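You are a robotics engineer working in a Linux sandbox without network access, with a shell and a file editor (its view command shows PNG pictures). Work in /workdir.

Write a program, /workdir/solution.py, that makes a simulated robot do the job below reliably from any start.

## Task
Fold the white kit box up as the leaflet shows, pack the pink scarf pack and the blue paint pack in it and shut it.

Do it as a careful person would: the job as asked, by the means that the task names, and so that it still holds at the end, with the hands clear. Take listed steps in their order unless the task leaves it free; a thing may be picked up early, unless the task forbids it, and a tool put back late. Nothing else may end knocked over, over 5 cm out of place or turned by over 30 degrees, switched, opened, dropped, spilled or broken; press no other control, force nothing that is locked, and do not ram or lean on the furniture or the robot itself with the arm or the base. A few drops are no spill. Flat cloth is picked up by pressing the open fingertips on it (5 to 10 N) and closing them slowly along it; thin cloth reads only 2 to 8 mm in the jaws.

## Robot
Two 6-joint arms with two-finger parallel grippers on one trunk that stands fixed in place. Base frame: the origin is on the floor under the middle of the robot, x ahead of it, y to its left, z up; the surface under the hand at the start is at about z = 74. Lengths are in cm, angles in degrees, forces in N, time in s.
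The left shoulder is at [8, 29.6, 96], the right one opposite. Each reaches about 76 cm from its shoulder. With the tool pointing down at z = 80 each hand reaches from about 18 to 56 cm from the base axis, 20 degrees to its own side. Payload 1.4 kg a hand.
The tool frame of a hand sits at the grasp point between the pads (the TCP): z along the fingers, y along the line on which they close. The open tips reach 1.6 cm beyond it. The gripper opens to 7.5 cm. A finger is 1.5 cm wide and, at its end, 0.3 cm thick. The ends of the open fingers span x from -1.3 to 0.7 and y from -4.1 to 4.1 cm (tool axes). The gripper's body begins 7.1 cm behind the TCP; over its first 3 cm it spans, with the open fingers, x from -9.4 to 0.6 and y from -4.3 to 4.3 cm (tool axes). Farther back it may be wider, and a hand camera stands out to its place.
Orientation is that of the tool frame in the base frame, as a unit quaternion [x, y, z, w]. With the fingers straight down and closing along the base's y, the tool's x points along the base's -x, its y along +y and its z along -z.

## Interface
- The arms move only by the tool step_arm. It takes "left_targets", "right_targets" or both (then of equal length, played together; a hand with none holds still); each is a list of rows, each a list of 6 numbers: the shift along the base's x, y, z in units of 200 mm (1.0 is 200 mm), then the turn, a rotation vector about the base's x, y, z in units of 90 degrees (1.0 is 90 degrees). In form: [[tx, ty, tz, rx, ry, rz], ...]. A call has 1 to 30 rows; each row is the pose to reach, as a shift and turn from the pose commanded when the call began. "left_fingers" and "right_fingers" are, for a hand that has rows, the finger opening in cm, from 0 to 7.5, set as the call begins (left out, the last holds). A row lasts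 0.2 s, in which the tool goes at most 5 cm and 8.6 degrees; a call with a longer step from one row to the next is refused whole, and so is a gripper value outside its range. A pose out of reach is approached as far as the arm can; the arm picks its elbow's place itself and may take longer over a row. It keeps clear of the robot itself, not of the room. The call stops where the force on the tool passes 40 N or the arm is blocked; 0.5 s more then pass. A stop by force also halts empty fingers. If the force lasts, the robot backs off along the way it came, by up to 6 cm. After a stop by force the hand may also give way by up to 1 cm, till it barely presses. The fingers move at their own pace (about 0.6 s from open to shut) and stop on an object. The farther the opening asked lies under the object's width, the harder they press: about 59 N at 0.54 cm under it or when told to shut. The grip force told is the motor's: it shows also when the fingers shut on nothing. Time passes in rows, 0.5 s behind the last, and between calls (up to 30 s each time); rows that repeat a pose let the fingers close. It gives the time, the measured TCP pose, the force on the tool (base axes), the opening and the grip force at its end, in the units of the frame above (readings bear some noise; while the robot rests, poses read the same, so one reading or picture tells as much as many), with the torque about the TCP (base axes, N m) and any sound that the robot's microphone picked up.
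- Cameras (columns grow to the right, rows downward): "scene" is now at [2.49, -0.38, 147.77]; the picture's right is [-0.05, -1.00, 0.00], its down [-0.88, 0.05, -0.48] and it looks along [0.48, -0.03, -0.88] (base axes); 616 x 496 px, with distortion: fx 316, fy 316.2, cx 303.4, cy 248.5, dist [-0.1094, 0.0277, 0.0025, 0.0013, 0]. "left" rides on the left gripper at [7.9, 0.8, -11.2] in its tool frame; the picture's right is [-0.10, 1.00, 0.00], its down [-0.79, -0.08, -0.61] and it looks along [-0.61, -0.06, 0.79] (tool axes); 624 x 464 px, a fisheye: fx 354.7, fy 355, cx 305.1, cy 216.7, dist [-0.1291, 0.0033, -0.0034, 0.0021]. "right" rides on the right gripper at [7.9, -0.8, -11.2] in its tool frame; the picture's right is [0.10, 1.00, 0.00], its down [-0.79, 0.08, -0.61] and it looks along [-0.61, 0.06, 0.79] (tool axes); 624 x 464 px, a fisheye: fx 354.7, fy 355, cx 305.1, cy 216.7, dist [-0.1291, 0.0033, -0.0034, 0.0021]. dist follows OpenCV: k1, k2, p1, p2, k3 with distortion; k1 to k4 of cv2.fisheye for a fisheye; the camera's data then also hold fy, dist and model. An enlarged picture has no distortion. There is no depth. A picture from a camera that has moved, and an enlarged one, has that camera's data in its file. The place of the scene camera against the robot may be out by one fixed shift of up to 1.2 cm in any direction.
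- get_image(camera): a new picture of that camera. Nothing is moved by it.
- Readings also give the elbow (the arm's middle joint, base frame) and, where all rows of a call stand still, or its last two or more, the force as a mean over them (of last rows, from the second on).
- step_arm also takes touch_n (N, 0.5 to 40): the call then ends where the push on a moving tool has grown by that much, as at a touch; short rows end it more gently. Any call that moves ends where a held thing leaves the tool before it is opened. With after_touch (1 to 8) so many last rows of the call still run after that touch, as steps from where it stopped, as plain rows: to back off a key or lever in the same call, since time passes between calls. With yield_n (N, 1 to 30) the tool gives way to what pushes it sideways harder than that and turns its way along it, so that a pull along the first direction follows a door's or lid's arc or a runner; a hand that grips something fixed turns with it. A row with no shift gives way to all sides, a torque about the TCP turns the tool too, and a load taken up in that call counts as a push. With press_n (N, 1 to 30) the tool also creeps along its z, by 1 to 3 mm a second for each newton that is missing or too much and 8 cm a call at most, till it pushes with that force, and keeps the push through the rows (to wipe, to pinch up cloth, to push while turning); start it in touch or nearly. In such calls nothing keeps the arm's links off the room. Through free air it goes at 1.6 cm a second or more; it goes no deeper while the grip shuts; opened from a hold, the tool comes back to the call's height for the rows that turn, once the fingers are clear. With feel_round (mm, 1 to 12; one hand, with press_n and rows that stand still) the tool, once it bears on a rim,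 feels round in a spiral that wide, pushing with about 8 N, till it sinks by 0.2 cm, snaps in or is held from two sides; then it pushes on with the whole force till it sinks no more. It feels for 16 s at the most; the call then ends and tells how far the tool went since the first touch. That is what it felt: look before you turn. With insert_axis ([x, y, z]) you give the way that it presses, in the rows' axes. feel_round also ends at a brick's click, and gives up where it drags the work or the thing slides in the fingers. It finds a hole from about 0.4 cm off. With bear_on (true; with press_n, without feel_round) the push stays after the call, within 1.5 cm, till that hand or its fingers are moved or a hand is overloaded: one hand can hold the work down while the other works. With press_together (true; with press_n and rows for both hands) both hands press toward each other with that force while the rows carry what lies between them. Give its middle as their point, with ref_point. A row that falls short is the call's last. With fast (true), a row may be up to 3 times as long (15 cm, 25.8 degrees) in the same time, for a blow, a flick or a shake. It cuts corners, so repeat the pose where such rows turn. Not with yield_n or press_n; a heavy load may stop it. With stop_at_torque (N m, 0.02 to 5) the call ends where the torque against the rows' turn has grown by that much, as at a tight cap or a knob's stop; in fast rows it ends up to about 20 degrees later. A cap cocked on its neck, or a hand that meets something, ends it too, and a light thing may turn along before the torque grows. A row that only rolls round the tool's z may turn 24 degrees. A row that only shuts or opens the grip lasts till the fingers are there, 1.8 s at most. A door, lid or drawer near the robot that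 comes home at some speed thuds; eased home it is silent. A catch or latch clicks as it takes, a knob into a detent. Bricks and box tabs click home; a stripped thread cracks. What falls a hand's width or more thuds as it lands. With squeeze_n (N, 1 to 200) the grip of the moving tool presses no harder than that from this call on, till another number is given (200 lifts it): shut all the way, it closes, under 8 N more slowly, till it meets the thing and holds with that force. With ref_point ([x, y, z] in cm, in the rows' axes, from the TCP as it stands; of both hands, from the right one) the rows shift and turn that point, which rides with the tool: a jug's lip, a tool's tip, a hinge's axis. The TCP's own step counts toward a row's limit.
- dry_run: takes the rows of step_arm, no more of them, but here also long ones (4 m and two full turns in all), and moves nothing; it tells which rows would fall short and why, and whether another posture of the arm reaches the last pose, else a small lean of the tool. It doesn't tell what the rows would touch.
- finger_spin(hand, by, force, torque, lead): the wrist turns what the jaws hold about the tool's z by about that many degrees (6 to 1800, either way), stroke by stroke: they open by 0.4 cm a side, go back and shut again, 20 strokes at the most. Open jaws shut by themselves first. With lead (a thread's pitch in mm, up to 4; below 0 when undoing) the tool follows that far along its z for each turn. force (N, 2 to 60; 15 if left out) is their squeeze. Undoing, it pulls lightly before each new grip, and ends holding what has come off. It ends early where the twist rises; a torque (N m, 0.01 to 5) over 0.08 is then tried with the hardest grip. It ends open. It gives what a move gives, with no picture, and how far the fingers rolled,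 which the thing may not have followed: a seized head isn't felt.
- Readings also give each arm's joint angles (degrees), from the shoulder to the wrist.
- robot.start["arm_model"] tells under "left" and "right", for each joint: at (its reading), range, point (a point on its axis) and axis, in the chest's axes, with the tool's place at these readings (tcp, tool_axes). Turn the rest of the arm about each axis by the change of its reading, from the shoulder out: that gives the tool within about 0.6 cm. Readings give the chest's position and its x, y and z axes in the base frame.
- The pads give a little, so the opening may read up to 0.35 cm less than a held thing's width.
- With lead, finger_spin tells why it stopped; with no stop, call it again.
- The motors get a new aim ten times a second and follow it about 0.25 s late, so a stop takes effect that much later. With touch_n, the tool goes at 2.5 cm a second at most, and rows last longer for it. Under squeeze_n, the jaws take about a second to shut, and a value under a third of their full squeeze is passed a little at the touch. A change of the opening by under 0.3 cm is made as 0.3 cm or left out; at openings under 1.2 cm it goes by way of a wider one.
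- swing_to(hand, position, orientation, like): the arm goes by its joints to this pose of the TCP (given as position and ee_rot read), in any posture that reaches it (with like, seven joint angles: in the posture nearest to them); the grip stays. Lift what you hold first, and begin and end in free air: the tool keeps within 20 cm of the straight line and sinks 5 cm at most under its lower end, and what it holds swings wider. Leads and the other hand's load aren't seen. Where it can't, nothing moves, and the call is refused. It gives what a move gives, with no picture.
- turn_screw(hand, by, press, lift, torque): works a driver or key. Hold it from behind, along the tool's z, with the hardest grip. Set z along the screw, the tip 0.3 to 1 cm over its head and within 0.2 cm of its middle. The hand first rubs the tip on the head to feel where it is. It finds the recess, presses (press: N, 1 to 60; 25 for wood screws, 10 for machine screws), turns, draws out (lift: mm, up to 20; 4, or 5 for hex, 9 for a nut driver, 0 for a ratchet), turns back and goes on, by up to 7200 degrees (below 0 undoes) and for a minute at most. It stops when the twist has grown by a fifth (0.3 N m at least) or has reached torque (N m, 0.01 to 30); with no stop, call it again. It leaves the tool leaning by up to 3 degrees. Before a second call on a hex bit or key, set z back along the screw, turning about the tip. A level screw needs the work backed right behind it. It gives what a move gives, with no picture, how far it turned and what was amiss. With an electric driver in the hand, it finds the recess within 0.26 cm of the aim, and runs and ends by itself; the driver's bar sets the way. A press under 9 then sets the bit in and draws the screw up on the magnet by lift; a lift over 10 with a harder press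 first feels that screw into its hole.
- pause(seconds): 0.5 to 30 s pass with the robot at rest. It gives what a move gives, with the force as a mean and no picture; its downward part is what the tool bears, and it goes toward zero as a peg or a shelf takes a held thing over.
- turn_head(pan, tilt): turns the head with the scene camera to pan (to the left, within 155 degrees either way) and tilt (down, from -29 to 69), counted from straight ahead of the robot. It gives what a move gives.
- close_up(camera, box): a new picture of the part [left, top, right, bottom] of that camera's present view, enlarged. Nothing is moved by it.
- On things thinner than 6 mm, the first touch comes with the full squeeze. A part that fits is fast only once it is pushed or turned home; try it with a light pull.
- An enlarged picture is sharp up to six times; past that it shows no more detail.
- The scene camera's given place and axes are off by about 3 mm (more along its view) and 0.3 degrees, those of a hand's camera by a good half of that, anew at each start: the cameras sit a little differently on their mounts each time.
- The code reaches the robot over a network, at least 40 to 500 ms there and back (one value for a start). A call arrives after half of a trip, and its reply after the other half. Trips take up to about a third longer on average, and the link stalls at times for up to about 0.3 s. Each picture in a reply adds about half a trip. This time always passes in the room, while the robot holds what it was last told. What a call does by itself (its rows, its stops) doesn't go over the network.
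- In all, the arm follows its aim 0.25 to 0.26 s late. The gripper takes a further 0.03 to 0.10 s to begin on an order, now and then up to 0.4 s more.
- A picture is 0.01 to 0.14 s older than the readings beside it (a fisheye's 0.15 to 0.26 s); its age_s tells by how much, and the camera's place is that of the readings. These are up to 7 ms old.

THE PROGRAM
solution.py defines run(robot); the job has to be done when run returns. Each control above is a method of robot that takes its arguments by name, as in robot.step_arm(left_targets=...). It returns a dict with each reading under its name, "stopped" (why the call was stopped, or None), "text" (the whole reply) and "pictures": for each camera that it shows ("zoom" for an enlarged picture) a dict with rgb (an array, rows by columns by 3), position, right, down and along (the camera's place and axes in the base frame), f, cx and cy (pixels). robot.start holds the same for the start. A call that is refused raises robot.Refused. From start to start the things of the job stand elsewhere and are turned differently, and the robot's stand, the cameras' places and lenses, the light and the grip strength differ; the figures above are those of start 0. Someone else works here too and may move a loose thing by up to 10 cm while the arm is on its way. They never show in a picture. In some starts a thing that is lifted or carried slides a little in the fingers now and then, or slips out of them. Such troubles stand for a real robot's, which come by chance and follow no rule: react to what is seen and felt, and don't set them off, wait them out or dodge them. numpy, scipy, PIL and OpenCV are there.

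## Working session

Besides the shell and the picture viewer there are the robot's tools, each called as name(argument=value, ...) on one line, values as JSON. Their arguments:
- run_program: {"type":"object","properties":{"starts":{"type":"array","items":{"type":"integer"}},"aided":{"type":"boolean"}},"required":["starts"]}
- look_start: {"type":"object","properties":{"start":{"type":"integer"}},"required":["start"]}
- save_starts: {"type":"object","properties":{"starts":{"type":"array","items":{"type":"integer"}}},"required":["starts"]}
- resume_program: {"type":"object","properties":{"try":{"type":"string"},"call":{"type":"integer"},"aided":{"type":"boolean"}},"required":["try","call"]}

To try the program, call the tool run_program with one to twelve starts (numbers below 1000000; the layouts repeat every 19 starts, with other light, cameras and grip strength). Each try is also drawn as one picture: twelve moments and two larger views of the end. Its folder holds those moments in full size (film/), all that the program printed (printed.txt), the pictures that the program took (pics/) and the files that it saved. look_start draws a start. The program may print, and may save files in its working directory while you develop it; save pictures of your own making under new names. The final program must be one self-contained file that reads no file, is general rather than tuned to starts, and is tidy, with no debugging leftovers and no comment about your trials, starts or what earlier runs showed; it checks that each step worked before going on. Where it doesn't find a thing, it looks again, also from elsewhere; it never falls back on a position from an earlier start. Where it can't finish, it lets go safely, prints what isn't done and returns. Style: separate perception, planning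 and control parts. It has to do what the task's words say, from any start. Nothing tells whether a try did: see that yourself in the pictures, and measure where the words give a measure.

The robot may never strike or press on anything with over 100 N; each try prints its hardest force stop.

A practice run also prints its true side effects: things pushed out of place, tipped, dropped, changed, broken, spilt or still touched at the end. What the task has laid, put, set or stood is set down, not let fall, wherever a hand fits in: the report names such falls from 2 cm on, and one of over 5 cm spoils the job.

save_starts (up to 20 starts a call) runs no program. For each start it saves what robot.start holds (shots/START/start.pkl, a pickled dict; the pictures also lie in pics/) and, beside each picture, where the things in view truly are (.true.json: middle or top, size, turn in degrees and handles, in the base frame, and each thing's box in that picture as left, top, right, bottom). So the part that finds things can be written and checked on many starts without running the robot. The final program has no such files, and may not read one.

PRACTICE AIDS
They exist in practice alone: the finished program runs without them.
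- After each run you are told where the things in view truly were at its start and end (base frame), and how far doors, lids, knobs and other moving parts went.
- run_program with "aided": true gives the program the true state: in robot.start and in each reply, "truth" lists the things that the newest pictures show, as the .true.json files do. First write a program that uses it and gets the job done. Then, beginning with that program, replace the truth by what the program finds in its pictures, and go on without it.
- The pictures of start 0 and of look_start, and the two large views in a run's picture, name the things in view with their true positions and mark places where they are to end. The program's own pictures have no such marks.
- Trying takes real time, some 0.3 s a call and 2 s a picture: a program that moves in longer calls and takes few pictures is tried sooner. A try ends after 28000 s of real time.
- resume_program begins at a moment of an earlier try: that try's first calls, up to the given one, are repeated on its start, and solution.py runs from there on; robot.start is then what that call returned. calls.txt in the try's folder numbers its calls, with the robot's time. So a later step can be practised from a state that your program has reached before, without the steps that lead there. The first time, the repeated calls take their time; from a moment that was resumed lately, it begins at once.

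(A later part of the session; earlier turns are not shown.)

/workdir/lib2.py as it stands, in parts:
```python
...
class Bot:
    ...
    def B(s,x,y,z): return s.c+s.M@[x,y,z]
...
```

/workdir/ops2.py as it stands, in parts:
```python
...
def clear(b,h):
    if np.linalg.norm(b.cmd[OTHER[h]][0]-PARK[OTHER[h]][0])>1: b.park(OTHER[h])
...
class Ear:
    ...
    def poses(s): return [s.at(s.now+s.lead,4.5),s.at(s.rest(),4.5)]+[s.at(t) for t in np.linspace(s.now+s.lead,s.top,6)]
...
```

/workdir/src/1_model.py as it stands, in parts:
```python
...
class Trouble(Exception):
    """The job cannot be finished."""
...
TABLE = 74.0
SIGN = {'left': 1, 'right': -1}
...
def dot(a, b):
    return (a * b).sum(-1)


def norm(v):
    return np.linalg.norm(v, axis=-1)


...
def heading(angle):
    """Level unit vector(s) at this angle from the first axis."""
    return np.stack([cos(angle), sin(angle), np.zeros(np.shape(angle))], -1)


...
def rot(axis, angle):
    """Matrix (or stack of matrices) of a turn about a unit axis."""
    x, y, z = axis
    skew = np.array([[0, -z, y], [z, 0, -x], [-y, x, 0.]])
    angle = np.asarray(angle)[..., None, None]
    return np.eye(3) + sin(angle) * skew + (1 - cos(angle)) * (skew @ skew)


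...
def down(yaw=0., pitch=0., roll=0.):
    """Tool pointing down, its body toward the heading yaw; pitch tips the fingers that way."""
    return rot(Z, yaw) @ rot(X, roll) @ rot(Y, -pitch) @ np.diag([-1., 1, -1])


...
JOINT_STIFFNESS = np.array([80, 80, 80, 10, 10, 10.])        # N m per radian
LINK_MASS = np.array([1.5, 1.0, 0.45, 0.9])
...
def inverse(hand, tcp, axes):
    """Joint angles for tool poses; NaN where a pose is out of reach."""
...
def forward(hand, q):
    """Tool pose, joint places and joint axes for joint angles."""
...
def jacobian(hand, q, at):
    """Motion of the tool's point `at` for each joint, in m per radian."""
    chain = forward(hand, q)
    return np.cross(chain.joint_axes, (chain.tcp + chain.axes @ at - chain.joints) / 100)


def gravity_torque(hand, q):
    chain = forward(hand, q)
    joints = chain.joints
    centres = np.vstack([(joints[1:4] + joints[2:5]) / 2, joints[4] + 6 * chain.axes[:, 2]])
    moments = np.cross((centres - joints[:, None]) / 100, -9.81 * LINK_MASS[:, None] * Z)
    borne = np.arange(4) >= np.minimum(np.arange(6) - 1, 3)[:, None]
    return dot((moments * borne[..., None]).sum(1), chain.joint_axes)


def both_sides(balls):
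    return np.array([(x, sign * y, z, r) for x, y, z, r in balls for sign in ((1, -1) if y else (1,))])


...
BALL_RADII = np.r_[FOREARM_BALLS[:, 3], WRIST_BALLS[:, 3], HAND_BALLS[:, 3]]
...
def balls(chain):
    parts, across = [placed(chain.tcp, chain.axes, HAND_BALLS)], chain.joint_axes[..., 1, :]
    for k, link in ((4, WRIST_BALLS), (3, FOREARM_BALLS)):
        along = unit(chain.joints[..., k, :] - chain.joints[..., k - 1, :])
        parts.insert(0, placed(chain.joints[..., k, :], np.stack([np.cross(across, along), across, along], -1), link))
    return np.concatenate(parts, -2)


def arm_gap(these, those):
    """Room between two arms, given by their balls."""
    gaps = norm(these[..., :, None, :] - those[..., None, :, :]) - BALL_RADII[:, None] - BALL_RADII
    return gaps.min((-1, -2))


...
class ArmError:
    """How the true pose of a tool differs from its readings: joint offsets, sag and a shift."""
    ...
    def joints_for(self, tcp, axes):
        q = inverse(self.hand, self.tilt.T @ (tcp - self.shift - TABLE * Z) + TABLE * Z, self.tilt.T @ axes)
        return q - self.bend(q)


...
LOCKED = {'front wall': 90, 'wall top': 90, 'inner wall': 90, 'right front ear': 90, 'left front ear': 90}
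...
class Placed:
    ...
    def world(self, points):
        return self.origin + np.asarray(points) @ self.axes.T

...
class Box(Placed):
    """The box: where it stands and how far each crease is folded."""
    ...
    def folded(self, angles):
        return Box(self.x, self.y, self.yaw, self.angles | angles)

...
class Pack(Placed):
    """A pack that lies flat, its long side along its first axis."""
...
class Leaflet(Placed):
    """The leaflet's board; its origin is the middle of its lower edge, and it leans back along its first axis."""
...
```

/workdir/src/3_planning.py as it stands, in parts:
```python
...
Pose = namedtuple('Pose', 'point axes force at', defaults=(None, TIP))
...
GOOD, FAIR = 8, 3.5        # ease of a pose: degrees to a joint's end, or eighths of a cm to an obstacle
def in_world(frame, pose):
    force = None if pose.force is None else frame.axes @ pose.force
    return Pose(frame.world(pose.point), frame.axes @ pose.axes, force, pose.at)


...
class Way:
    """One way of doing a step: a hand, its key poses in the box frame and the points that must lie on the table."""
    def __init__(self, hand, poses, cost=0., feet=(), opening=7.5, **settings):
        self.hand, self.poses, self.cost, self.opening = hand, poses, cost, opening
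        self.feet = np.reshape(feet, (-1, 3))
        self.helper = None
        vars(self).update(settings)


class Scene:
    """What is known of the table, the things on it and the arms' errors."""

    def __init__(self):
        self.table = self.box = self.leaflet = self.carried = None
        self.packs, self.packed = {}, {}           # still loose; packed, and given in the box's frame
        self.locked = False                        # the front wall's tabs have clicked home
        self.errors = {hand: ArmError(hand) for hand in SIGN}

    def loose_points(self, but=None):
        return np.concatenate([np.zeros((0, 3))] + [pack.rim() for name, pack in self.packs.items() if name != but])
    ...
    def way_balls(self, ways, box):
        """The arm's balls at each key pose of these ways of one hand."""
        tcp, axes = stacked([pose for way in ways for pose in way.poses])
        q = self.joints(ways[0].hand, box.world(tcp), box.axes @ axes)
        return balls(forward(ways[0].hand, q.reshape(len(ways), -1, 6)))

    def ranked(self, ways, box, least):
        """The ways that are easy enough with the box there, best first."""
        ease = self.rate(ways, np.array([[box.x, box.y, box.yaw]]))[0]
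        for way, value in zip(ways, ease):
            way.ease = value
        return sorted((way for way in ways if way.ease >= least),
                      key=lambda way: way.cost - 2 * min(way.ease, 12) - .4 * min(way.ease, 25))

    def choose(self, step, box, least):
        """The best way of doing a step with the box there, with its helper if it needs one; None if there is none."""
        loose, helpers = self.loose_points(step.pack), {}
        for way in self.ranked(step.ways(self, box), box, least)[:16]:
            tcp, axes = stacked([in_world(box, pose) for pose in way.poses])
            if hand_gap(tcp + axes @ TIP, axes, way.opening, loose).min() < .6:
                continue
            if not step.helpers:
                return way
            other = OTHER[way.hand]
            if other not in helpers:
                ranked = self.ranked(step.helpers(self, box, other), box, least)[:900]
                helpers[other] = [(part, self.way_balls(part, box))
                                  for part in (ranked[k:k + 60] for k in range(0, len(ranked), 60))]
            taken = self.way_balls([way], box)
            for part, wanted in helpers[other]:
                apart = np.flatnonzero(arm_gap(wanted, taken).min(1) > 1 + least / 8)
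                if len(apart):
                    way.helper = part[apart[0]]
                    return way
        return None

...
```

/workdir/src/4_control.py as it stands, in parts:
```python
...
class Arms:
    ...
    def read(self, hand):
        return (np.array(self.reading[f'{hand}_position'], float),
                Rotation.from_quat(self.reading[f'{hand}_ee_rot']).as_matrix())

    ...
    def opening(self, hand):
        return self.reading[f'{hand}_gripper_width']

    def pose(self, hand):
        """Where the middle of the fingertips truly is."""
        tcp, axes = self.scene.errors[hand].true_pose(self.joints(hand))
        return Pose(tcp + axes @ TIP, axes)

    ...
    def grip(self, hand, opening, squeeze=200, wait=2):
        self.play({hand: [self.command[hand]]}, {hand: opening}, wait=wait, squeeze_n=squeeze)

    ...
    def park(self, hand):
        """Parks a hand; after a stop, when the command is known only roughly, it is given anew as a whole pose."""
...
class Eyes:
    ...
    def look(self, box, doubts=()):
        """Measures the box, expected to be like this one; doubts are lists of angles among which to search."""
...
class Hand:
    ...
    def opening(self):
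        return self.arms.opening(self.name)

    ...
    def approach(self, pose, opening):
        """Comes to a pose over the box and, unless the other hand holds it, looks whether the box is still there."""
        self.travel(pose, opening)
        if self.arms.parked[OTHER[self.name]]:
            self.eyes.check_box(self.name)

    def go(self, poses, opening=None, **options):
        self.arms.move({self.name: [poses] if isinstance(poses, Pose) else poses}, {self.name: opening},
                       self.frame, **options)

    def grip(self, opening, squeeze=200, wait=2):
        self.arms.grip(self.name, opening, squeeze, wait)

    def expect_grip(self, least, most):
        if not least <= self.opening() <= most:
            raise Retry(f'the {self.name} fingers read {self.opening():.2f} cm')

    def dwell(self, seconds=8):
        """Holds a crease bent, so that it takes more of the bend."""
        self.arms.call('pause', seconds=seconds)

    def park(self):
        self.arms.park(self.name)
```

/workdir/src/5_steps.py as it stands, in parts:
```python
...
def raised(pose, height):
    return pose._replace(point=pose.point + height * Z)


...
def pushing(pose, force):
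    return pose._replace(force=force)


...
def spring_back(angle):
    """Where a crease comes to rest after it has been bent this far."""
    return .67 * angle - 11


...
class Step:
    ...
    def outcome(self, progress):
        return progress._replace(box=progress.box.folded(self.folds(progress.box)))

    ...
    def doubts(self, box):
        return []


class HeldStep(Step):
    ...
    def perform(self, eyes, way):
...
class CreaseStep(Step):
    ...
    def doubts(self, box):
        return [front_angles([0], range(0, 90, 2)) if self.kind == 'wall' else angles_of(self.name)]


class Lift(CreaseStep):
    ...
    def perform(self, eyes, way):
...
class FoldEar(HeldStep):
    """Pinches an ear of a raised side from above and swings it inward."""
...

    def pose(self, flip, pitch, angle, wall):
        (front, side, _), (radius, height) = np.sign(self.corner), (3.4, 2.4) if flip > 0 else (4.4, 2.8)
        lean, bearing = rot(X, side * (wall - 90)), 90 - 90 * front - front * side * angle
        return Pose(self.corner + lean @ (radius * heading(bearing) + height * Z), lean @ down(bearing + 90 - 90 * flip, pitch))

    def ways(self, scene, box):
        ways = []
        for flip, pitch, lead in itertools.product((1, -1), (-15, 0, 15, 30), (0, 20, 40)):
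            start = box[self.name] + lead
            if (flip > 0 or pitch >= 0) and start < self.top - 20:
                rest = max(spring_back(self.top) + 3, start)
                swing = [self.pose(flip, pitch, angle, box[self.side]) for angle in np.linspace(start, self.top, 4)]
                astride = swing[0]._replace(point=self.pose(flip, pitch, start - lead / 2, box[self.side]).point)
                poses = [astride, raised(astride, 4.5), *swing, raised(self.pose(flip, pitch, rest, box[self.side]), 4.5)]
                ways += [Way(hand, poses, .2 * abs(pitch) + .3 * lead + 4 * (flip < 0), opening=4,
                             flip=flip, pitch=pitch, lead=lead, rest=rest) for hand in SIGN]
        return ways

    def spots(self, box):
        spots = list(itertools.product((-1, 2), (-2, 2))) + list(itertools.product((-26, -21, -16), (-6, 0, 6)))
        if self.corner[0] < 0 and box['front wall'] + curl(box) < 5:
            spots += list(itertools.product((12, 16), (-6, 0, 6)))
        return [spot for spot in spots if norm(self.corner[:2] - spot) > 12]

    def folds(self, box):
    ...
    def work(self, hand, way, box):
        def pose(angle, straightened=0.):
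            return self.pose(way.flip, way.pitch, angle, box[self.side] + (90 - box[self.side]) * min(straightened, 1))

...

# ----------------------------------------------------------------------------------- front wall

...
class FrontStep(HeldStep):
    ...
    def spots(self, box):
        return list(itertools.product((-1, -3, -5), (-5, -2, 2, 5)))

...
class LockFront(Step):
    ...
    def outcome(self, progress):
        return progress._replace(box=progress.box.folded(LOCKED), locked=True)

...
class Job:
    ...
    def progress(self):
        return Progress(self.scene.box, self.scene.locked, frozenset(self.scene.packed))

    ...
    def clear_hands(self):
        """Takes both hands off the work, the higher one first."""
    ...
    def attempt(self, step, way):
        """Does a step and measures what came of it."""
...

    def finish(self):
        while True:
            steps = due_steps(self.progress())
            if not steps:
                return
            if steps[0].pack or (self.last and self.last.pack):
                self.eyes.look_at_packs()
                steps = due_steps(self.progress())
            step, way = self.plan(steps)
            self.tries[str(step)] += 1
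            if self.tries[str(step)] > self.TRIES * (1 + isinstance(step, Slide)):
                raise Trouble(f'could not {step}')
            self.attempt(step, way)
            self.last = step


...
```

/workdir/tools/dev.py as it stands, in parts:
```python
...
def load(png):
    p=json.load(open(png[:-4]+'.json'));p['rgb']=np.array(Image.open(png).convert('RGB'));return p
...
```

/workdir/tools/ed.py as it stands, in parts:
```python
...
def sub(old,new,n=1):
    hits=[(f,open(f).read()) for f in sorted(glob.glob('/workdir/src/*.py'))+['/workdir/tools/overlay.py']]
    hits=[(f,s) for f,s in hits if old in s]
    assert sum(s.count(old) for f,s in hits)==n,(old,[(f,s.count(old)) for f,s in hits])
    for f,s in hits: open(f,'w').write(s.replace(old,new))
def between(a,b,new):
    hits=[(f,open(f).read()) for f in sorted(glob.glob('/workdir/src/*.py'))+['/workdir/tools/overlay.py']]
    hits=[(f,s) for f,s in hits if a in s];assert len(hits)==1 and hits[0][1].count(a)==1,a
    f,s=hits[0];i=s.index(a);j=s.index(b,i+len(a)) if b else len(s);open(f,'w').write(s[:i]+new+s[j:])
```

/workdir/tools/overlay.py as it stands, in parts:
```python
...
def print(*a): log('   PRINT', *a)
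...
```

```bash
cd /workdir; cat tools/overlay.py; cat tools/build.py; cat tools/ed.py; cat tools/dev.py; sed -n 1,75p runs/064_start16/log.txt | cut -c1-220
```

```text
# ---- development overlay
import pickle, time, traceback, base64
np.set_printoptions(precision=2, suppress=True, linewidth=200)
LOG = []
def log(*a):
    LOG.append(' '.join(str(x) for x in a))
    open('log.txt', 'a').write(LOG[-1] + '\n')
TRUE = {}
def tname(n): return n.replace('white kit box ', '').replace('lid flap', 'flap').replace('lid wing', 'wing')
def short(n): return ''.join(w[0] for w in n.split()).upper()
def fmt(x, n=1): return '(' + ' '.join(f'{v:.{n}f}' for v in x) + ')'
def note(reply):
    for t in reply.get('truth') or []:
        TRUE[tname(t['name'])] = dict(t, call=DEV['n'])
DEV = dict(n=0, t=time.time(), old={}, job=None, trace=False)
_call = Arms.call
def call(self, control, **k):
    r = _call(self, control, **k); DEV['n'] += 1; note(r)
    if r.get('stopped'): log(f"   [{DEV['n']}] STOP", r['stopped'][:70])
    for l in r['text'].splitlines():
        if l.startswith('heard') or 'out of reach' in l: log(f"   [{DEV['n']}] !!", l[:100])
    if control == 'step_arm' and DEV['trace'] and self.scene.box:
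        for h in SIGN:
            if h + '_targets' in k and len(k[h + '_targets']) < 20:
                b = self.scene.box; p = self.pose(h); q = self.joints(h); qc = inverse(h, *DEV['cmd'][h]) if 'cmd' in DEV else q
                w = self.opening(h); t = [b.local(p.point + s * w / 2 * p.axes[:, 1]) for s in (-1, 1)]
                A = {n: v['now'] for n, v in sorted(TRUE.items()) if 'now' in v}
                ch = {n: v for n, v in A.items() if abs(v - DEV['old'].get(n, 0)) > 1.5}; DEV['old'].update(ch)
                tb = TRUE.get('white kit box')
                log(f"      [{DEV['n']}] {h[0]}", fmt(t[0]) + fmt(t[1]) if w > .6 else fmt((t[0] + t[1]) / 2) + f'w{w:.2f}',
                    'F', fmt(np.array(r[h + '_contact_force']) @ b.axes, 0),
                    'box ' + fmt(b.local(np.array(tb['centre']))) + f" {wrap(tb['yaw'] - 90 - b.yaw):.0f}" if tb else '',
                    ' '.join(f'{short(n)}={v:.0f}' for n, v in ch.items()))
    return r
Arms.call = call
def report(job, tag):
    b = job.scene.box; tb = TRUE.get('white kit box'); s = f"[{DEV['n']}] {time.time() - DEV['t']:.0f}s {tag}: at {fmt([b.x, b.y, b.yaw])}"
    if tb: s += f" err {fmt([b.x - tb['centre'][0], b.y - tb['centre'][1], wrap(b.yaw + 90 - tb['yaw'])])}"
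    for n in NAMES[1:]:
        t = TRUE.get(n, {}).get('now'); key = 'rep' + n; old = DEV.get(key, (0, 0))
        if abs(b[n] - old[0]) > 2.5 or t is not None and (abs(t - old[1]) > 2.5 or abs(t - b[n]) > 6 and TRUE[n]['call'] > DEV['n'] - 2):
            s += f" {short(n)}={b[n]:.0f}" + (f"/{t:.0f}" if t is not None else ''); DEV[key] = (b[n], t or 0)
    log(s)
def dump(job):
    s = job.scene; P = lambda p: (p.x, p.y, p.yaw)
    return dict(n=DEV['n'], box=(*P(s.box), s.box.angles), table=s.table, leaflet=s.leaflet and P(s.leaflet), locked=s.locked,
                packs={n: (*P(p), p.floor) for n, p in s.packs.items()}, packed={n: (*P(p), p.floor) for n, p in s.packed.items()},
                errors={h: vars(e) for h, e in s.errors.items()}, correction=job.eyes.correction, white=job.eyes.white,
                heard=job.arms.heard, tries=dict(job.tries), true=dict(TRUE))
def restore(job, d):
    s = job.scene; s.box = Box(*d['box']); s.table = d['table']; s.leaflet = d['leaflet'] and Leaflet(*d['leaflet']); s.locked = d['locked']
    s.packs = {n: Pack(n, *v) for n, v in d['packs'].items()}; s.packed = {n: Pack(n, *v) for n, v in d['packed'].items()}
    for h in SIGN: vars(s.errors[h]).update(d['errors'][h])
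    job.eyes.correction, job.eyes.white, job.arms.heard = d['correction'], d['white'], d['heard']
    job.arms.parked = dict.fromkeys(SIGN, True); DEV['n'] = d['n']; TRUE.update(d['true'])
STATES = {}
def save(job):
    STATES[DEV['n']] = pickle.loads(pickle.dumps(dump(job))); pickle.dump(STATES, open('states.pkl', 'wb'))
_attempt = Job.attempt
def attempt(self, step, way):
    save(self)
    if CONFIG.get('stop') and CONFIG['stop'] in str(step) or sum(self.tries.values()) > CONFIG.get('steps', 999): raise Trouble('dev stop')
    s = getattr(way, 'straddle', None)
    info = {k: v for k, v in vars(way).items() if k in ('flip', 'pitch', 'lead', 'v', 'grasp')}
    if s: info = dict(flip=s.flip, pitch=s.pitch, at=fmt(s.origin[:2]))
    if hasattr(way, 'path'): info = dict(to=fmt(way.path[-1]), grip=fmt(way.poses[0].point), w=way.opening)
    h = way.helper
    log(f"[{DEV['n']}] {time.time() - DEV['t']:.0f}s > {step} {way.hand} e{way.ease:.0f} c{way.cost:.0f}", ' '.join(f'{k}={v}' for k, v in info.items()),
        (f"| {vars(h.fork)}" if hasattr(h, 'fork') else f"| hold {fmt(h.poses[0].point[:2], 0)}") + f' e{h.ease:.0f} c{h.cost:.0f}' if h else '')
    DEV['trace'] = True
    try: _attempt(self, step, way)
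    finally: DEV['trace'] = False
    report(self, '   =')
    if CONFIG.get('cheat'):
        s = self.scene
        s.box = s.box.folded({n: TRUE[n]['now'] for n in NAMES[1:] if n in TRUE and not (s.locked and n in LOCKED)})
Job.attempt = attempt
LOOKS = []
_look = Eyes.look
def look(self, box, doubts=()):
    zoom, views = self.zoom, []
    self.zoom = lambda *a, **k: views.append(zoom(*a, **k)) or views[-1]
    try: _look(self, box, doubts)
    finally:
        del self.zoom
        b = self.scene.box
        LOOKS.append(dict(n=DEV['n'], hashes=[int(v.picture['rgb'].sum()) for v in views], before=(box.x, box.y, box.yaw, box.angles), doubts=doubts,
                          after=(b.x, b.y, b.yaw, b.angles), true=dict(TRUE), arms=views[-1].arms, correction=self.correction,
                          white=self.white['scene'], locked=self.scene.locked))
        pickle.dump(LOOKS, open('looks.pkl', 'wb'))
Eyes.look = look
_prepare = Job.prepare
def prepare(self):
    DEV['job'] = self
    if CONFIG.get('state'):
        restore(self, pickle.loads(base64.b64decode(CONFIG['state']))); self.eyes.whole()
        if CONFIG.get('look'): self.eyes.look(self.scene.box)
    else: _prepare(self)
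    report(self, 'prepared'); s = self.scene
    for n, p in [('leaflet', s.leaflet)] + list(s.packs.items()):
        t = next((v for k, v in TRUE.items() if n in k), None)
        log('  ', n, p and fmt([p.x, p.y, p.yaw]), t and (t.get('centre'), t.get('yaw')))
Job.prepare = prepare
_fit_arm = fit_arm
def fit_arm(hand, sightings):
    e, m = _fit_arm(hand, sightings)
    if len(sightings) > 7: log('   cal', hand, len(sightings), 'misfit', fmt(m), 'off', fmt(e.offset), 'shift', fmt(e.shift, 2))
    return e, m
def print(*a): log('   PRINT', *a)
_run = run
def run(robot):
    import builtins
    note(robot.start)
    try: _run(robot)
    except Exception: log(traceback.format_exc()[-1200:])
    if DEV['job'] and DEV['job'].scene.box: save(DEV['job'])
    builtins.print('\n'.join(l[:200] for l in LOG if not l.startswith('      '))[-CONFIG.get('tail', 600):])
#!/usr/bin/env python3
"""build.py final | dev [key=value ...] [resume=TRY:CALL] [extra=file]"""
import sys,glob,pickle,base64,py_compile
text=''.join(open(f).read() for f in sorted(glob.glob('/workdir/src/[0-9]_*.py')))
if sys.argv[1]=='dev':
    cfg={}
    for a in sys.argv[2:]:
        k,v=a.split('=',1);cfg[k]=int(v) if v.isdigit() else v
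    if 'resume' in cfg:
        t,n=cfg.pop('resume').split(':');S=pickle.load(open(f'/workdir/runs/{t}/states.pkl','rb'))
        assert int(n) in S,list(S);cfg['state']=base64.b64encode(pickle.dumps(S[int(n)])).decode()
    extra=open(cfg.pop('extra')).read() if 'extra' in cfg else ''
    text+=f'\nCONFIG = {cfg!r}\n'+open('/workdir/tools/overlay.py').read()+extra
open('/workdir/solution.py','w').write(text);py_compile.compile('/workdir/solution.py',doraise=True)
import glob
def sub(old,new,n=1):
    hits=[(f,open(f).read()) for f in sorted(glob.glob('/workdir/src/*.py'))+['/workdir/tools/overlay.py']]
    hits=[(f,s) for f,s in hits if old in s]
    assert sum(s.count(old) for f,s in hits)==n,(old,[(f,s.count(old)) for f,s in hits])
    for f,s in hits: open(f,'w').write(s.replace(old,new))
def between(a,b,new):
    hits=[(f,open(f).read()) for f in sorted(glob.glob('/workdir/src/*.py'))+['/workdir/tools/overlay.py']]
    hits=[(f,s) for f,s in hits if a in s];assert len(hits)==1 and hits[0][1].count(a)==1,a
    f,s=hits[0];i=s.index(a);j=s.index(b,i+len(a)) if b else len(s);open(f,'w').write(s[:i]+new+s[j:])
import glob,json,pickle,time,sys,os
from PIL import Image
for f in sorted(glob.glob('/workdir/src/[0-9]_*.py')): exec(compile(open(f).read(),f,'exec'))
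np.set_printoptions(precision=2,suppress=True,linewidth=200)
def load(png):
    p=json.load(open(png[:-4]+'.json'));p['rgb']=np.array(Image.open(png).convert('RGB'));return p
def truth_of(k):
    T={}
    for f in glob.glob(f'/workdir/shots/{k}/pics/*.true.json'):
        t=json.load(open(f));t=t if isinstance(t,list) else t['things']
        T.update({x['name']:x for x in t})
    return T
def draw(view,box,scale=1):
    im=cv2.resize(view.picture['rgb'],None,fx=scale,fy=scale,interpolation=cv2.INTER_CUBIC);e=Edges(view,box)
    for p,a,x in zip(e.pixels,e.agreement(),e.expected() if len(e.points) else []):
        if x or abs(a)>.3: cv2.circle(im,tuple(int(v) for v in (p+.5)*scale),1,(0,200,0) if a>.3 else (255,0,0),-1)
    return im
def poly(im,view,P,col=(255,255,0),scale=1): cv2.polylines(im,[np.int32((view.project(P)+.5)*scale)],True,col,1)
def sheet(ims,cols,out='/tmp/m.png',scale=1):
    h=max(i.shape[0] for i in ims);w=max(i.shape[1] for i in ims);S=np.zeros((h*-(-len(ims)//cols),w*cols,3),np.uint8)
    for k,i in enumerate(ims): S[k//cols*h:k//cols*h+i.shape[0],k%cols*w:k%cols*w+i.shape[1]]=i
    Image.fromarray(cv2.resize(S,None,fx=scale,fy=scale,interpolation=cv2.INTER_AREA)).save(out)
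def short(n): return ''.join(w[0] for w in n.split()).upper()
def looks_of(run):
    run='/workdir/runs/'+run;L=pickle.load(open(run+'/looks.pkl','rb'))
    if not os.path.exists(run+'/hash.pkl'):
        pickle.dump({int(np.array(Image.open(f).convert('RGB')).sum()):f for f in glob.glob(run+'/pics/*zoom.png')},open(run+'/hash.pkl','wb'))
    H=pickle.load(open(run+'/hash.pkl','rb'))
    for l in L: l['png']=H.get(l['hashes'][-1]);l['run']=run[14:]
    return [l for l in L if l['png']]
def view_of(l):
    v=View(load(l['png']),l['arms'],l['white']);v.shift(l['correction'],v.position);return v
def true_box(l): return Box(*l['after'][:3],{n:l['true'][n]['now'] if n in l['true'] else l['after'][3][n] for n in NAMES[1:]})
[189] 151s prepared: at (34.1 -7.9 52.2) err (0.0 -0.2 0.2) RS=77/77 RFE=62/62 LS=78/78
   leaflet (41.6 -23.4 -43.3) ([49.0, -30.0, 87.3], -132.0)
   pink scarf pack (65.1 -2.0 87.6) ([65.1, -1.8, 75.0], 87.0)
   blue paint pack (65.9 16.1 14.7) ([65.9, 16.3, 74.9], -165.0)
[189] 151s > fold the left back ear in right e15 c16 flip=-1 pitch=30 lead=20 | hold (12 0) e30 c2
      [190] l (12.0 0.2 8.4)w0.00 F (0 6 0) box (0.2 0.2 0.2) -0 LS=78 RFE=62 RS=77
      [192] l (12.0 -0.1 0.4)w0.00 F (0 6 2) box (0.2 0.2 0.2) -0 
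      [193] l (12.0 0.1 0.1)w0.00 F (2 -2 10) box (0.2 0.2 0.2) -0 
      [194] r (-13.0 -11.3 7.3)(-11.2 -6.2 8.4) F (-1 -1 2) box (0.2 0.2 0.2) -0 
      [195] r (-13.1 -11.2 2.7)(-11.2 -6.1 3.8) F (-0 0 2) box (0.2 0.2 0.2) -0 
      [196] r (-12.1 -7.8 3.3)w0.21 F (-1 0 1) box (0.2 0.2 0.2) -0 LBE=19
      [197] r (-6.0 -4.5 3.0)w0.21 F (-3 -0 0) box (0.2 0.2 0.1) -0 LBE=113 LS=89
      [199] r (-9.5 -5.2 3.9)w0.21 F (4 0 1) box (0.2 0.2 0.1) -0 LBE=68 LS=77
      [200] r (-10.9 -5.7 3.8)(-8.1 -4.6 4.0) F (-0 1 0) box (0.2 0.2 0.1) -0 LBE=61
      [201] r (-10.9 -5.8 8.1)(-8.1 -4.7 8.3) F (0 0 -2) box (0.2 0.2 0.1) -0 
      [202] r (-28.5 -14.7 22.4)(-26.1 -12.9 22.4) F (1 -3 1) box (0.2 0.2 0.1) -0 
      [203] l (11.9 0.2 7.9)w0.00 F (0 1 -2) box (0.2 0.2 0.2) -0 
      [204] l (32.7 32.6 22.4)w0.00 F (1 -1 -0) box (0.2 0.2 0.2) -0 
[205] 169s    =: at (34.2 -7.9 52.0) err (0.1 -0.2 0.0) LBE=61/61 LW=3/1
[205] 169s > fold the left back ear in right e21 c15 flip=1 pitch=-15 lead=40 | hold (16 0) e30 c2
      [206] l (15.9 0.2 8.3)w0.00 F (-0 0 1) box (0.1 0.2 0.2) -0 
      [208] l (15.8 -0.1 0.3)w0.00 F (-0 2 2) box (0.1 0.2 0.2) -0 
      [209] l (15.7 0.0 0.0)w0.00 F (1 1 11) box (0.1 0.2 0.2) -0 
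      [211] r (-4.8 -6.4 7.7)(-11.7 -5.0 8.0) F (5 -1 -1) box (0.1 0.2 0.2) -0 
      [212] r (-4.8 -6.5 3.3)(-11.7 -5.1 3.5) F (-1 1 1) box (0.1 0.2 0.2) -0 
      [213] r (-7.0 -5.7 3.2)(-7.9 -5.5 3.3) F (-5 1 2) box (0.2 0.1 0.1) -0 LBE=94 LS=73
   PRINT fold the left back ear in: the right fingers read 0.86 cm; looking again
      [214] r (-7.1 -5.7 3.3)w0.21 F (-1 -0 -1) box (0.0 0.1 0.2) -0 LBE=101
      [215] r (-6.5 -5.8 3.3)(-8.2 -5.4 3.4) F (-1 -0 -0) box (0.0 0.1 0.2) -0 LBE=91
      [216] r (-6.1 -5.5 11.2)(-7.7 -5.2 11.3) F (1 -1 -2) box (0.0 0.1 0.2) -0 LBE=61 LS=72
      [218] r (-28.0 -14.4 22.4)(-26.6 -13.3 22.4) F (0 1 -2) box (0.0 0.1 0.2) -0 
      [219] l (15.7 -0.0 0.2)w0.00 F (0 3 1) box (0.0 0.1 0.2) -0 
      [220] l (15.6 2.1 7.7)w0.00 F (-1 1 -3) box (0.1 0.2 0.2) -0 
      [221] l (15.4 3.5 12.3)w0.00 F (0 -4 -1) box (0.1 0.2 0.2) -0 
      [222] l (32.5 32.9 22.5)w0.00 F (2 -2 2) box (0.1 0.2 0.2) -0 
[223] 190s    =: at (34.2 -7.9 52.1) err (0.1 -0.2 0.1) LS=74/72
[223] 190s > fold the left back ear in right e17 c15 flip=1 pitch=-15 lead=40 | hold (16 -6) e30 c2
      [224] l (15.8 -5.9 8.4)w0.00 F (-1 13 -0) box (0.1 0.2 0.2) -0 
      [226] l (15.8 -6.1 0.3)w0.00 F (1 -0 1) box (0.1 0.2 0.2) -0 
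      [227] l (15.6 -5.8 -0.1)w0.00 F (0 7 10) box (0.1 0.2 0.2) -0 
      [229] r (-4.8 -6.7 7.9)(-11.8 -5.4 8.3) F (-2 -0 1) box (0.1 0.2 0.2) -0 
      [230] r (-4.6 -6.8 3.4)(-11.6 -5.5 3.8) F (0 -1 2) box (0.1 0.2 0.2) -0 
      [231] r (-7.2 -6.1 3.5)w0.36 F (4 -2 0) box (0.0 0.1 0.2) -0 LBE=100 LS=69
   [232] !! right hand out of reach, approached as far as the arm can: row 11 (row 11: the arm would meet the ot
      [232] r (-5.2 -6.4 2.6)w0.23 F (-0 -0 -0) box (0.1 0.2 0.4) -0 BW=2 FW=-6 IW=3 LBE=138 LS=86 WT=2
   [234] !! right hand out of reach, approached as far as the arm can: row 1 (row 1: the arm would meet the othe
      [234] r (-5.2 -6.4 2.6)w0.23 F (0 1 0) box (0.1 0.2 0.4) -0 
   PRINT fold the left back ear in: out of reach; looking again
      [235] r (-5.2 -6.4 2.6)w0.23 F (1 0 -1) box (0.1 0.2 0.4) -0 
      [236] r (-4.9 -7.0 2.6)(-6.0 -5.7 2.6) F (-1 0 0) box (0.1 0.2 0.2) -0 FW=-1 IW=0 LBE=127 LS=81
   [237] !! right hand out of reach, approached as far as the arm can: row 1 (row 1: the arm would meet the othe
      [237] r (-4.9 -7.0 2.6)(-6.0 -5.7 2.6) F (-2 1 0) box (0.1 0.2 0.2) -0 
   [238] !! right hand out of reach, approached as far as the arm can: row 1 (row 1: the arm would meet the othe
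      [238] r (-4.9 -7.0 2.6)(-6.0 -5.7 2.6) F (-1 0 1) box (0.1 0.2 0.2) -0 
   [239] !! right hand out of reach, approached as far as the arm can: row 1 (row 1: the arm would meet the othe
      [239] r (-4.9 -7.0 2.6)(-6.0 -5.7 2.6) F (-2 2 0) box (0.1 0.2 0.2) -0 
   [240] !! right hand out of reach, approached as far as the arm can: row 1 (row 1: the arm would meet the othe
      [240] r (-4.9 -7.0 2.6)(-6.0 -5.7 2.6) F (-1 1 -0) box (0.1 0.2 0.2) -0 
   [241] !! right hand out of reach, approached as far as the arm can: row 1 (row 1: the arm would meet the othe
      [241] r (-4.9 -7.0 2.6)(-6.0 -5.7 2.6) F (-1 1 0) box (0.1 0.2 0.2) -0 
   [242] !! right hand out of reach, approached as far as the arm can: row 1 (row 1: the arm would meet the othe
      [242] r (-4.9 -7.0 2.6)(-6.0 -5.7 2.6) F (-1 1 1) box (0.1 0.2 0.2) -0 
      [243] r (-27.9 -14.5 22.5)(-26.5 -13.5 22.5) F (0 -1 1) box (0.1 0.2 0.2) -0 BW=-0 LBE=82 LS=72 WT=0
      [245] l (15.7 -6.0 0.1)w0.00 F (1 6 0) box (0.1 0.2 0.2) -0 
      [246] l (15.5 -4.0 7.6)w0.00 F (1 -4 -0) box (0.1 0.2 0.2) -0 
      [247] l (15.5 -2.7 12.0)w0.00 F (-0 0 -1) box (0.1 0.2 0.2) -0 
      [248] l (32.6 32.7 22.4)w0.00 F (1 -3 1) box (0.1 0.2 0.2) -0 
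[249] 223s    =: at (34.1 -7.9 52.1) err (0.0 -0.2 0.1) LBE=82/82
[249] 223s > fold the left back ear in right e19 c9 flip=1 pitch=-15 lead=20 | hold (16 -6) e30 c2
      [250] l (15.8 -5.8 8.5)w0.00 F (-1 10 -1) box (0.1 0.2 0.2) -0 
      [252] l (15.8 -6.1 0.3)w0.00 F (-1 3 0) box (0.1 0.2 0.2) -0 
      [253] l (15.6 -5.9 -0.1)w0.00 F (0 -3 10) box (0.1 0.2 0.2) -0 
      [255] r (-5.0 -6.7 7.9)(-10.4 -5.5 8.2) F (2 -2 -1) box (0.1 0.2 0.2) -0 
      [256] r (-4.9 -6.6 3.4)(-10.3 -5.5 3.6) F (0 1 1) box (0.1 0.2 0.2) -0 
      [257] r (-7.0 -6.2 3.4)w0.21 F (5 -2 -0) box (0.1 0.2 0.2) -0 LBE=102
```

```bash
cd /workdir; cat >> tools/dev.py <<'E'
def scene_of(run,n):
    d=pickle.load(open(f'/workdir/runs/{run}/states.pkl','rb'))[n];s=Scene()
    s.box=Box(*d['box']);s.table=d['table'];s.leaflet=d['leaflet'] and Leaflet(*d['leaflet']);s.locked=d['locked']
    s.packs={n:Pack(n,*v) for n,v in d['packs'].items()};s.packed={n:Pack(n,*v) for n,v in d['packed'].items()}
    for h in SIGN: vars(s.errors[h]).update(d['errors'][h])
    return s
E
cat > /tmp/a.py <<'E'
exec(open('/workdir/tools/dev.py').read())
s=scene_of('064_start16',223)
step=FoldEar('left back ear',150);w=s.choose(step,s.box,GOOD);h=w.helper
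print(w.flip,w.pitch,w.lead,h.poses[0].point)
def ch(hand,p):
    p=in_world(s.box,p);q=s.errors[hand].joints_for(p.point-p.axes@p.at,p.axes)
    if p.force is not None: q=q+np.degrees(jacobian(hand,q,p.at)@p.force/JOINT_STIFFNESS)
    return q,forward(hand,q)
for f in (0,12):
  qh,H=ch(h.hand,pushing(h.poses[0],-f*Z));print(qh)
  for a in (100,120,130,140,150):
    q,C=ch(w.hand,step.pose(w.flip,w.pitch,a,90));A,B=balls(C),balls(H)
    g=norm(A[:,None]-B[None])-BALL_RADII[:,None]-BALL_RADII;i=np.unravel_index(g.argmin(),g.shape);print(a,q,g.min(),i,A[i[0]],B[i[1]])
print(arm_gap(s.way_balls([w],s.box),s.way_balls([h],s.box)))
E
python3 /tmp/a.py; cat tools/arms2.py | head -60; head -c 600 runs/064_start16/calls.txt; ls runs/064_start16
```

```text
1 -15 40 [16.   -6.    0.25]
[33.23 61.25 61.34 42.19 90.72 11.26]
100 [ 42.7   25.75 127.59  26.9  104.11 -90.48] 9.10149924983128 (np.int64(8), np.int64(10)) [33.12 -4.98 92.24] [38.01  6.07 85.57]
120 [ 41.33  33.29 114.4   37.4  103.26 -71.32] 5.788294301834705 (np.int64(9), np.int64(1)) [36.82 -2.89 94.47] [ 45.4    4.19 101.74]
130 [ 39.9   36.92 107.88  42.37 102.35 -62.58] 3.9348798869906028 (np.int64(9), np.int64(6)) [39.03 -2.39 94.22] [48.83  1.94 94.83]
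140 [ 38.1   40.39 101.56  47.06 101.22 -54.28] 1.8598237712652375 (np.int64(9), np.int64(6)) [41.33 -2.3  94.  ] [48.83  1.94 94.83]
150 [ 36.02  43.64  95.56  51.39  99.89 -46.33] 0.1853210763342319 (np.int64(9), np.int64(6)) [43.65 -2.62 93.8 ] [48.83  1.94 94.83]
[33.23 65.51 63.62 43.95 91.14 11.14]
100 [ 42.7   25.75 127.59  26.9  104.11 -90.48] 7.893309355783532 (np.int64(9), np.int64(2)) [32.98 -5.11 95.04] [ 41.     7.07 100.55]
120 [ 41.33  33.29 114.4   37.4  103.26 -71.32] 4.021626279767522 (np.int64(9), np.int64(1)) [36.82 -2.89 94.47] [45.36  4.22 97.53]
130 [ 39.9   36.92 107.88  42.37 102.35 -62.58] 2.226736463053742 (np.int64(9), np.int64(1)) [39.03 -2.39 94.22] [45.36  4.22 97.53]
140 [ 38.1   40.39 101.56  47.06 101.22 -54.28] 0.9352511045177039 (np.int64(9), np.int64(1)) [41.33 -2.3  94.  ] [45.36  4.22 97.53]
150 [ 36.02  43.64  95.56  51.39  99.89 -46.33] 0.26824420792873704 (np.int64(8), np.int64(6)) [43.39 -2.81 91.01] [47.95  2.52 90.15]
[[9.66 9.26 8.49 5.51 2.83 2.07 8.06]]
import sys,re; sys.path.insert(0,'/workdir')
from lib2 import *
from scipy.optimize import least_squares
ql,qr,hit=pickle.load(open('/tmp/aa.pkl','rb'));qb,hb=pickle.load(open('/tmp/bd.pkl','rb'))
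def links(h,q):
    p,R,P,A=fk(h,q);n=A[:,1];F=[]
    for o,d in ((P[:,3],unit(P[:,3]-P[:,2])),(P[:,4],unit(P[:,4]-P[:,3]))): F.append((o,np.stack([np.cross(n,d),n,d],-1)))
    return F+[(p,R)]
LK=[links('left',ql),links('right',qr),links('right',qb)]
half=[(2,-9.3,3.5,-7,1.2),(2,0,3.9,-7.5,1),(2,-4.6,3.5,-8.5,1.5),(2,0,3.9,-4,.7),(2,-4,3,-4,.7),(0,0,2,-8,4)]
mid=[(0,0,0,-1,4.6),(0,0,0,-16,3.5),(0,0,0,-23.4,5.2),(0,2,0,1,3.3),(1,-.6,0,-1.3,3.9),(1,0,0,.9,3.3),(1,-7,0,.9,2.9),(1,-7,0,-1.9,2.9),(2,8.6,0,-12,1.6),(2,4,0,-12,1),(2,-4.3,0,-12.6,2.5),(2,-.3,0,0,1)]
init=np.array(half+[(k,x,-y,z,r) for k,x,y,z,r in half]+mid,float);K=init[:,0].astype(int);n=len(K);nh=len(half)
E_=np.zeros((n*4,(nh+len(mid))*4))
for i in range(nh):
    for j in range(4): E_[i*4+j,i*4+j]=1;E_[(i+nh)*4+j,i*4+j]=-1 if j==1 else 1
for i in range(len(mid)):
    for j in (0,2,3): E_[(2*nh+i)*4+j,(nh+i)*4+j]=1
x0=np.r_[np.array(half+mid,float)[:,1:].ravel(),17,82.5,3,6.6,7]
O=[np.stack([L[k][0] for k in K],1) for L in LK];M=[np.stack([L[k][1] for k in K],1) for L in LK]
def model(x,T):
    S=(E_@x[:-5]).reshape(-1,4);C=[O[i]+np.einsum('nkij,kj->nki',M[i],S[:,:3]) for i in range(3)]
    d=C[0][:,:,None]-C[1][:,None];D=np.linalg.norm(d,axis=-1);G=D-S[:,3,None]-S[:,3];m=G.min((1,2));W=np.exp(-(G-m[:,None,None])/T);s=W.sum((1,2));W/=s[:,None,None]
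    u=d/D[...,None]*W[...,None]
    J=np.concatenate([np.einsum('nki,nkij->nkj',u.sum(2),M[0])-np.einsum('nki,nkij->nkj',u.sum(1),M[1]),-(W.sum(2)+W.sum(1))[...,None]],-1).reshape(len(m),-1)@E_
    J=np.c_[J,np.zeros((len(m),5))];bx,bz,bh,sx,sr=x[-5:];c=C[2]
    d1=np.stack([np.maximum(c[...,0]-bx+2,1e-6),0*c[...,0],np.sign(c[...,2]-bz)*np.maximum(abs(c[...,2]-bz)-bh,0)],-1);d2=c-[sx,-30,96]
    D1,D2=np.linalg.norm(d1,axis=-1),np.linalg.norm(d2,axis=-1);G=np.stack([D1-2,D2-sr],-1)-S[:,3,None];m2=G.min((1,2));W=np.exp(-(G-m2[:,None,None])/T);s2=W.sum((1,2));W/=s2[:,None,None]
    u1,u2=d1/D1[...,None]*W[...,:1],d2/D2[...,None]*W[...,1:]
    J2=np.concatenate([np.einsum('nki,nkij->nkj',u1+u2,M[2]),-W.sum(2)[...,None]],-1).reshape(len(m2),-1)@E_
    J2=np.c_[J2,-u1[...,0].sum(1),-u1[...,2].sum(1),-abs(u1[...,2]).sum(1),-u2[...,0].sum(1),-W[...,1].sum(1)]
    return np.r_[m-T*np.log(s),m2-T*np.log(s2)],np.r_[J,J2],np.r_[m,m2]
H=np.r_[hit,hb];rng=np.random.default_rng(0);best=None;N=len(hit)
for trial in range(4):
    x=x0+rng.normal(size=len(x0))*(.6 if trial else 0)
    for T in (.6,.25,.1):
        def f(x): g,_,_=model(x,T);return np.r_[np.where(H,g,np.minimum(g,0)),(x-x0)*.25]
        def j(x): g,J,_=model(x,T);return np.r_[J*(H|(g<0))[:,None],np.eye(len(x))*.25]
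        r=least_squares(f,x,j,loss='soft_l1',f_scale=.4,max_nfev=25);x=r.x
    g=model(x,.1)[2]
    print(trial,round(r.cost,1),np.percentile(g[:N][hit],[1,10,50,90,99,100]),np.percentile(g[N:][hb],[1,10,50,90,99,100]))
    if best is None or r.cost<best[0]: best=r.cost,x
x=best[1];print(np.c_[np.array(half+mid)[:,0],x[:-5].reshape(-1,4)].round(1).tolist(),x[-5:])
1 1.8 s step_arm
2 4.0 s step_arm
3 5.1 s turn_head
4 5.2 s get_image
5 6.8 s close_up
6 7.1 s get_image
7 8.6 s get_image
8 11.7 s step_arm
9 11.7 s get_image
10 13.8 s step_arm
11 13.8 s get_image
12 15.7 s step_arm
13 15.8 s get_image
14 18.7 s step_arm
15 18.7 s get_image
16 21.1 s step_arm
17 21.2 s get_image
18 23.8 s step_arm
19 23.8 s get_image
20 27.0 s step_arm
21 27.0 s get_image
22 31.8 s step_arm
23 31.9 s get_image
24 34.9 s step_arm
25 34.9 s get_image
26 37.3 s step_arm
27 37.4 s get_image
28 40.3 s step_arm
29 40.4 s get_image
30 43.2 s step_arm
31 43.2 s get_image
32 46.0 s scalls.txt
film
film.png
log.txt
looks.pkl
pics
printed.txt
solution.py
states.pkl
```

```bash
cd /workdir; cat > /tmp/e.py <<'E'
exec(open('/workdir/tools/ed.py').read())
between("def gravity_torque(hand, q):","def both_sides",'''def gravity_torque(hand, q):
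    chain = forward(hand, q)
    joints = chain.joints
    centres = np.concatenate([(joints[..., 1:4, :] + joints[..., 2:5, :]) / 2,
                              joints[..., 4:5, :] + 6 * chain.axes[..., None, :, 2]], -2)
    moments = np.cross((centres[..., None, :, :] - joints[..., None, :]) / 100, -9.81 * LINK_MASS[:, None] * Z)
    borne = np.arange(4) >= np.minimum(np.arange(6) - 1, 3)[:, None]
    return dot((moments * borne[..., None]).sum(-2), chain.joint_axes)


''')
sub("q = inverse(self.hand, self.tilt.T @ (tcp - self.shift - TABLE * Z) + TABLE * Z, self.tilt.T @ axes)","q = inverse(self.hand, (tcp - self.shift - TABLE * Z) @ self.tilt + TABLE * Z, self.tilt.T @ axes)")
sub("q = self.joints(ways[0].hand, box.world(tcp), box.axes @ axes)","q = self.errors[ways[0].hand].joints_for(box.world(tcp), box.axes @ axes)")
sub("arm_gap(wanted, taken).min(1) > 1 + least / 8","arm_gap(wanted, taken).min(1) > 1.5 + least / 8")
sub('''        self.helper = None
        vars(self).update(settings)
''','''        self.helper = None
        vars(self).update(settings)

    def resembles(self, other):
        these, those = self.poses[-1], other.poses[-1]
        return self.hand == other.hand and norm(these.point - those.point) < 2 and abs(these.axes - those.axes).max() < .2
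''')
sub('''        self.errors = {hand: ArmError(hand) for hand in SIGN}
''','''        self.errors = {hand: ArmError(hand) for hand in SIGN}
        self.failures = []                         # steps and ways that have failed with the box in its present place
''')
sub('''        for way in self.ranked(step.ways(self, box), box, least)[:16]:
''','''        for way in self.ranked(self.promising(step, step.ways(self, box), box), box, least)[:16]:
''')
sub('''    def choose(self, step, box, least):''','''    def promising(self, step, ways, box):
        """Makes the ways dearer that have failed once with the box there, and drops those that have failed twice."""
        failed = [way for name, way in self.failures if name == str(step) and box is self.box]
        faults = [sum(map(way.resembles, failed)) for way in ways]
        for way, count in zip(ways, faults):
            way.cost += 6 * count
        return [way for way, count in zip(ways, faults) if count < 2]

    def choose(self, step, box, least):''')
# ears
between("    def pose(self, flip, pitch, angle, wall):","    def spots(self, box):",'''    def pose(self, flip, pitch, angle, wall):
        (front, side, _), (radius, height) = np.sign(self.corner), (3.4, 2.4) if flip > 0 else (4.4, 2.8)
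        lean, bearing = rot(X, side * (wall - 90)), 90 - 90 * front - front * side * angle
        return Pose(self.corner + lean @ (radius * heading(bearing) + height * Z), lean @ down(bearing + 90 - 90 * flip, pitch))

    def swing(self, flip, pitch, start, wall, count):
        """Poses that take the ear in and, with it, the side upright."""
        return [self.pose(flip, pitch, angle, np.interp(angle, (0, 90), (wall, 90)))
                for angle in np.linspace(start, self.top, count)]

    def ways(self, scene, box):
        ways, wall = [], box[self.side]
        for flip, pitch, lead in itertools.product((1, -1), (-15, 0, 15, 30), (0, 20, 40)):
            start = box[self.name] + lead
            if (flip > 0 or pitch >= 0) and start < self.top - 20:
                rest = max(spring_back(self.top) + 3, start)
                astride = self.pose(flip, pitch, start, wall)._replace(point=self.pose(flip, pitch, start - lead / 2, wall).point)
                poses = [astride, raised(astride, 4.5), *self.swing(flip, pitch, start, wall, 4),
                         raised(self.pose(flip, pitch, rest, wall), 4.5)]
                ways += [Way(hand, poses, .2 * abs(pitch) + .3 * lead + 4 * (flip < 0), opening=4,
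                             flip=flip, pitch=pitch, lead=lead, rest=rest) for hand in SIGN]
        return ways

''')
between("        def pose(angle, straightened=0.):","# ----------------------------------------------------------------------------------- front wall",'''        start, wall, stance = box[self.name] + way.lead, box[self.side], (way.flip, way.pitch)
        hand.approach(way.poses[1], 4 + way.lead / 13)
        hand.go(way.poses[0], step=2)
        hand.go(self.pose(*stance, start, wall), 0, squeeze_n=40, wait=6)
        hand.expect_grip(.1, .8)
        hand.go(self.swing(*stance, start, wall, 10))
        hand.dwell(8 if self.top > 130 else 1)
        hand.go([self.pose(*stance, angle, wall) for angle in np.linspace(self.top, way.rest, 5)])
        hand.grip(3)
        hand.go(way.poses[-1])


''')
sub('''    def expect_grip(self, least, most):
''','''    def expect_grip(self, least, most):
        if self.opening() > most:
            self.dwell(1)
''')
between("    def attempt(self, step, way):\n        \"\"\"Does a step","    def finish(self):",'''    def attempt(self, step, way):
        """Does a step and measures what came of it."""
        scene, before, folds, failed = self.scene, self.scene.box, {}, False
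        try:
            step.perform(self.eyes, way)
            folds = step.outcome(self.progress()).box.angles
            for hand in SIGN:
                self.arms.park(hand)
        except (Retry, self.robot.Refused) as reason:
            print(f'{step}: {reason}; looking again')
            failed = True
            if not self.clear_hands():
                raise Trouble('the hands could not be drawn back') from reason
        if isinstance(step, LockFront) and self.arms.heard.count('click') >= 2:
            scene.locked = True
            self.eyes.look(scene.box.folded(LOCKED))
        else:
            self.eyes.look(scene.box.folded(folds), step.doubts(scene.box))
        gains = [scene.box[name] - before[name] for name in step.folds(before)]
        if norm(scene.box.origin - before.origin) > 2 or abs(scene.box.yaw - before.yaw) > 6:
            scene.failures.clear()
        elif failed or gains and sum(gains) < 1:
            scene.failures.append((str(step), way))

''')
E
python3 /tmp/e.py; cat > /tmp/a.py <<'E'
exec(open('/workdir/tools/dev.py').read())
for n in (189,205,223):
    s=scene_of('064_start16',n)
    step=FoldEar('left back ear',150 if n>190 else 114);t=time.time();w=s.choose(step,s.box,GOOD);h=w.helper
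    print(w.flip,w.pitch,w.lead,h.poses[0].point,h.cost,arm_gap(s.way_balls([w],s.box),s.way_balls([h],s.box)),time.time()-t)
E
python3 /tmp/a.py; python3 tools/build.py dev resume=064_start16:205 tail=300
```

```text
-1 15 20 [12.    0.    0.25] 2.1 [[13.22 13.74 12.85 12.11  8.91  6.16 12.51]] 0.14027905464172363
1 -15 40 [16.    6.    0.25] 2.1 [[11.5  11.65  8.83  6.07  3.94  2.8  10.47]] 0.13216543197631836
1 -15 40 [16.    6.    0.25] 2.1 [[12.19 12.51  8.95  6.12  3.96  2.8  11.34]] 0.13110089302062988
```

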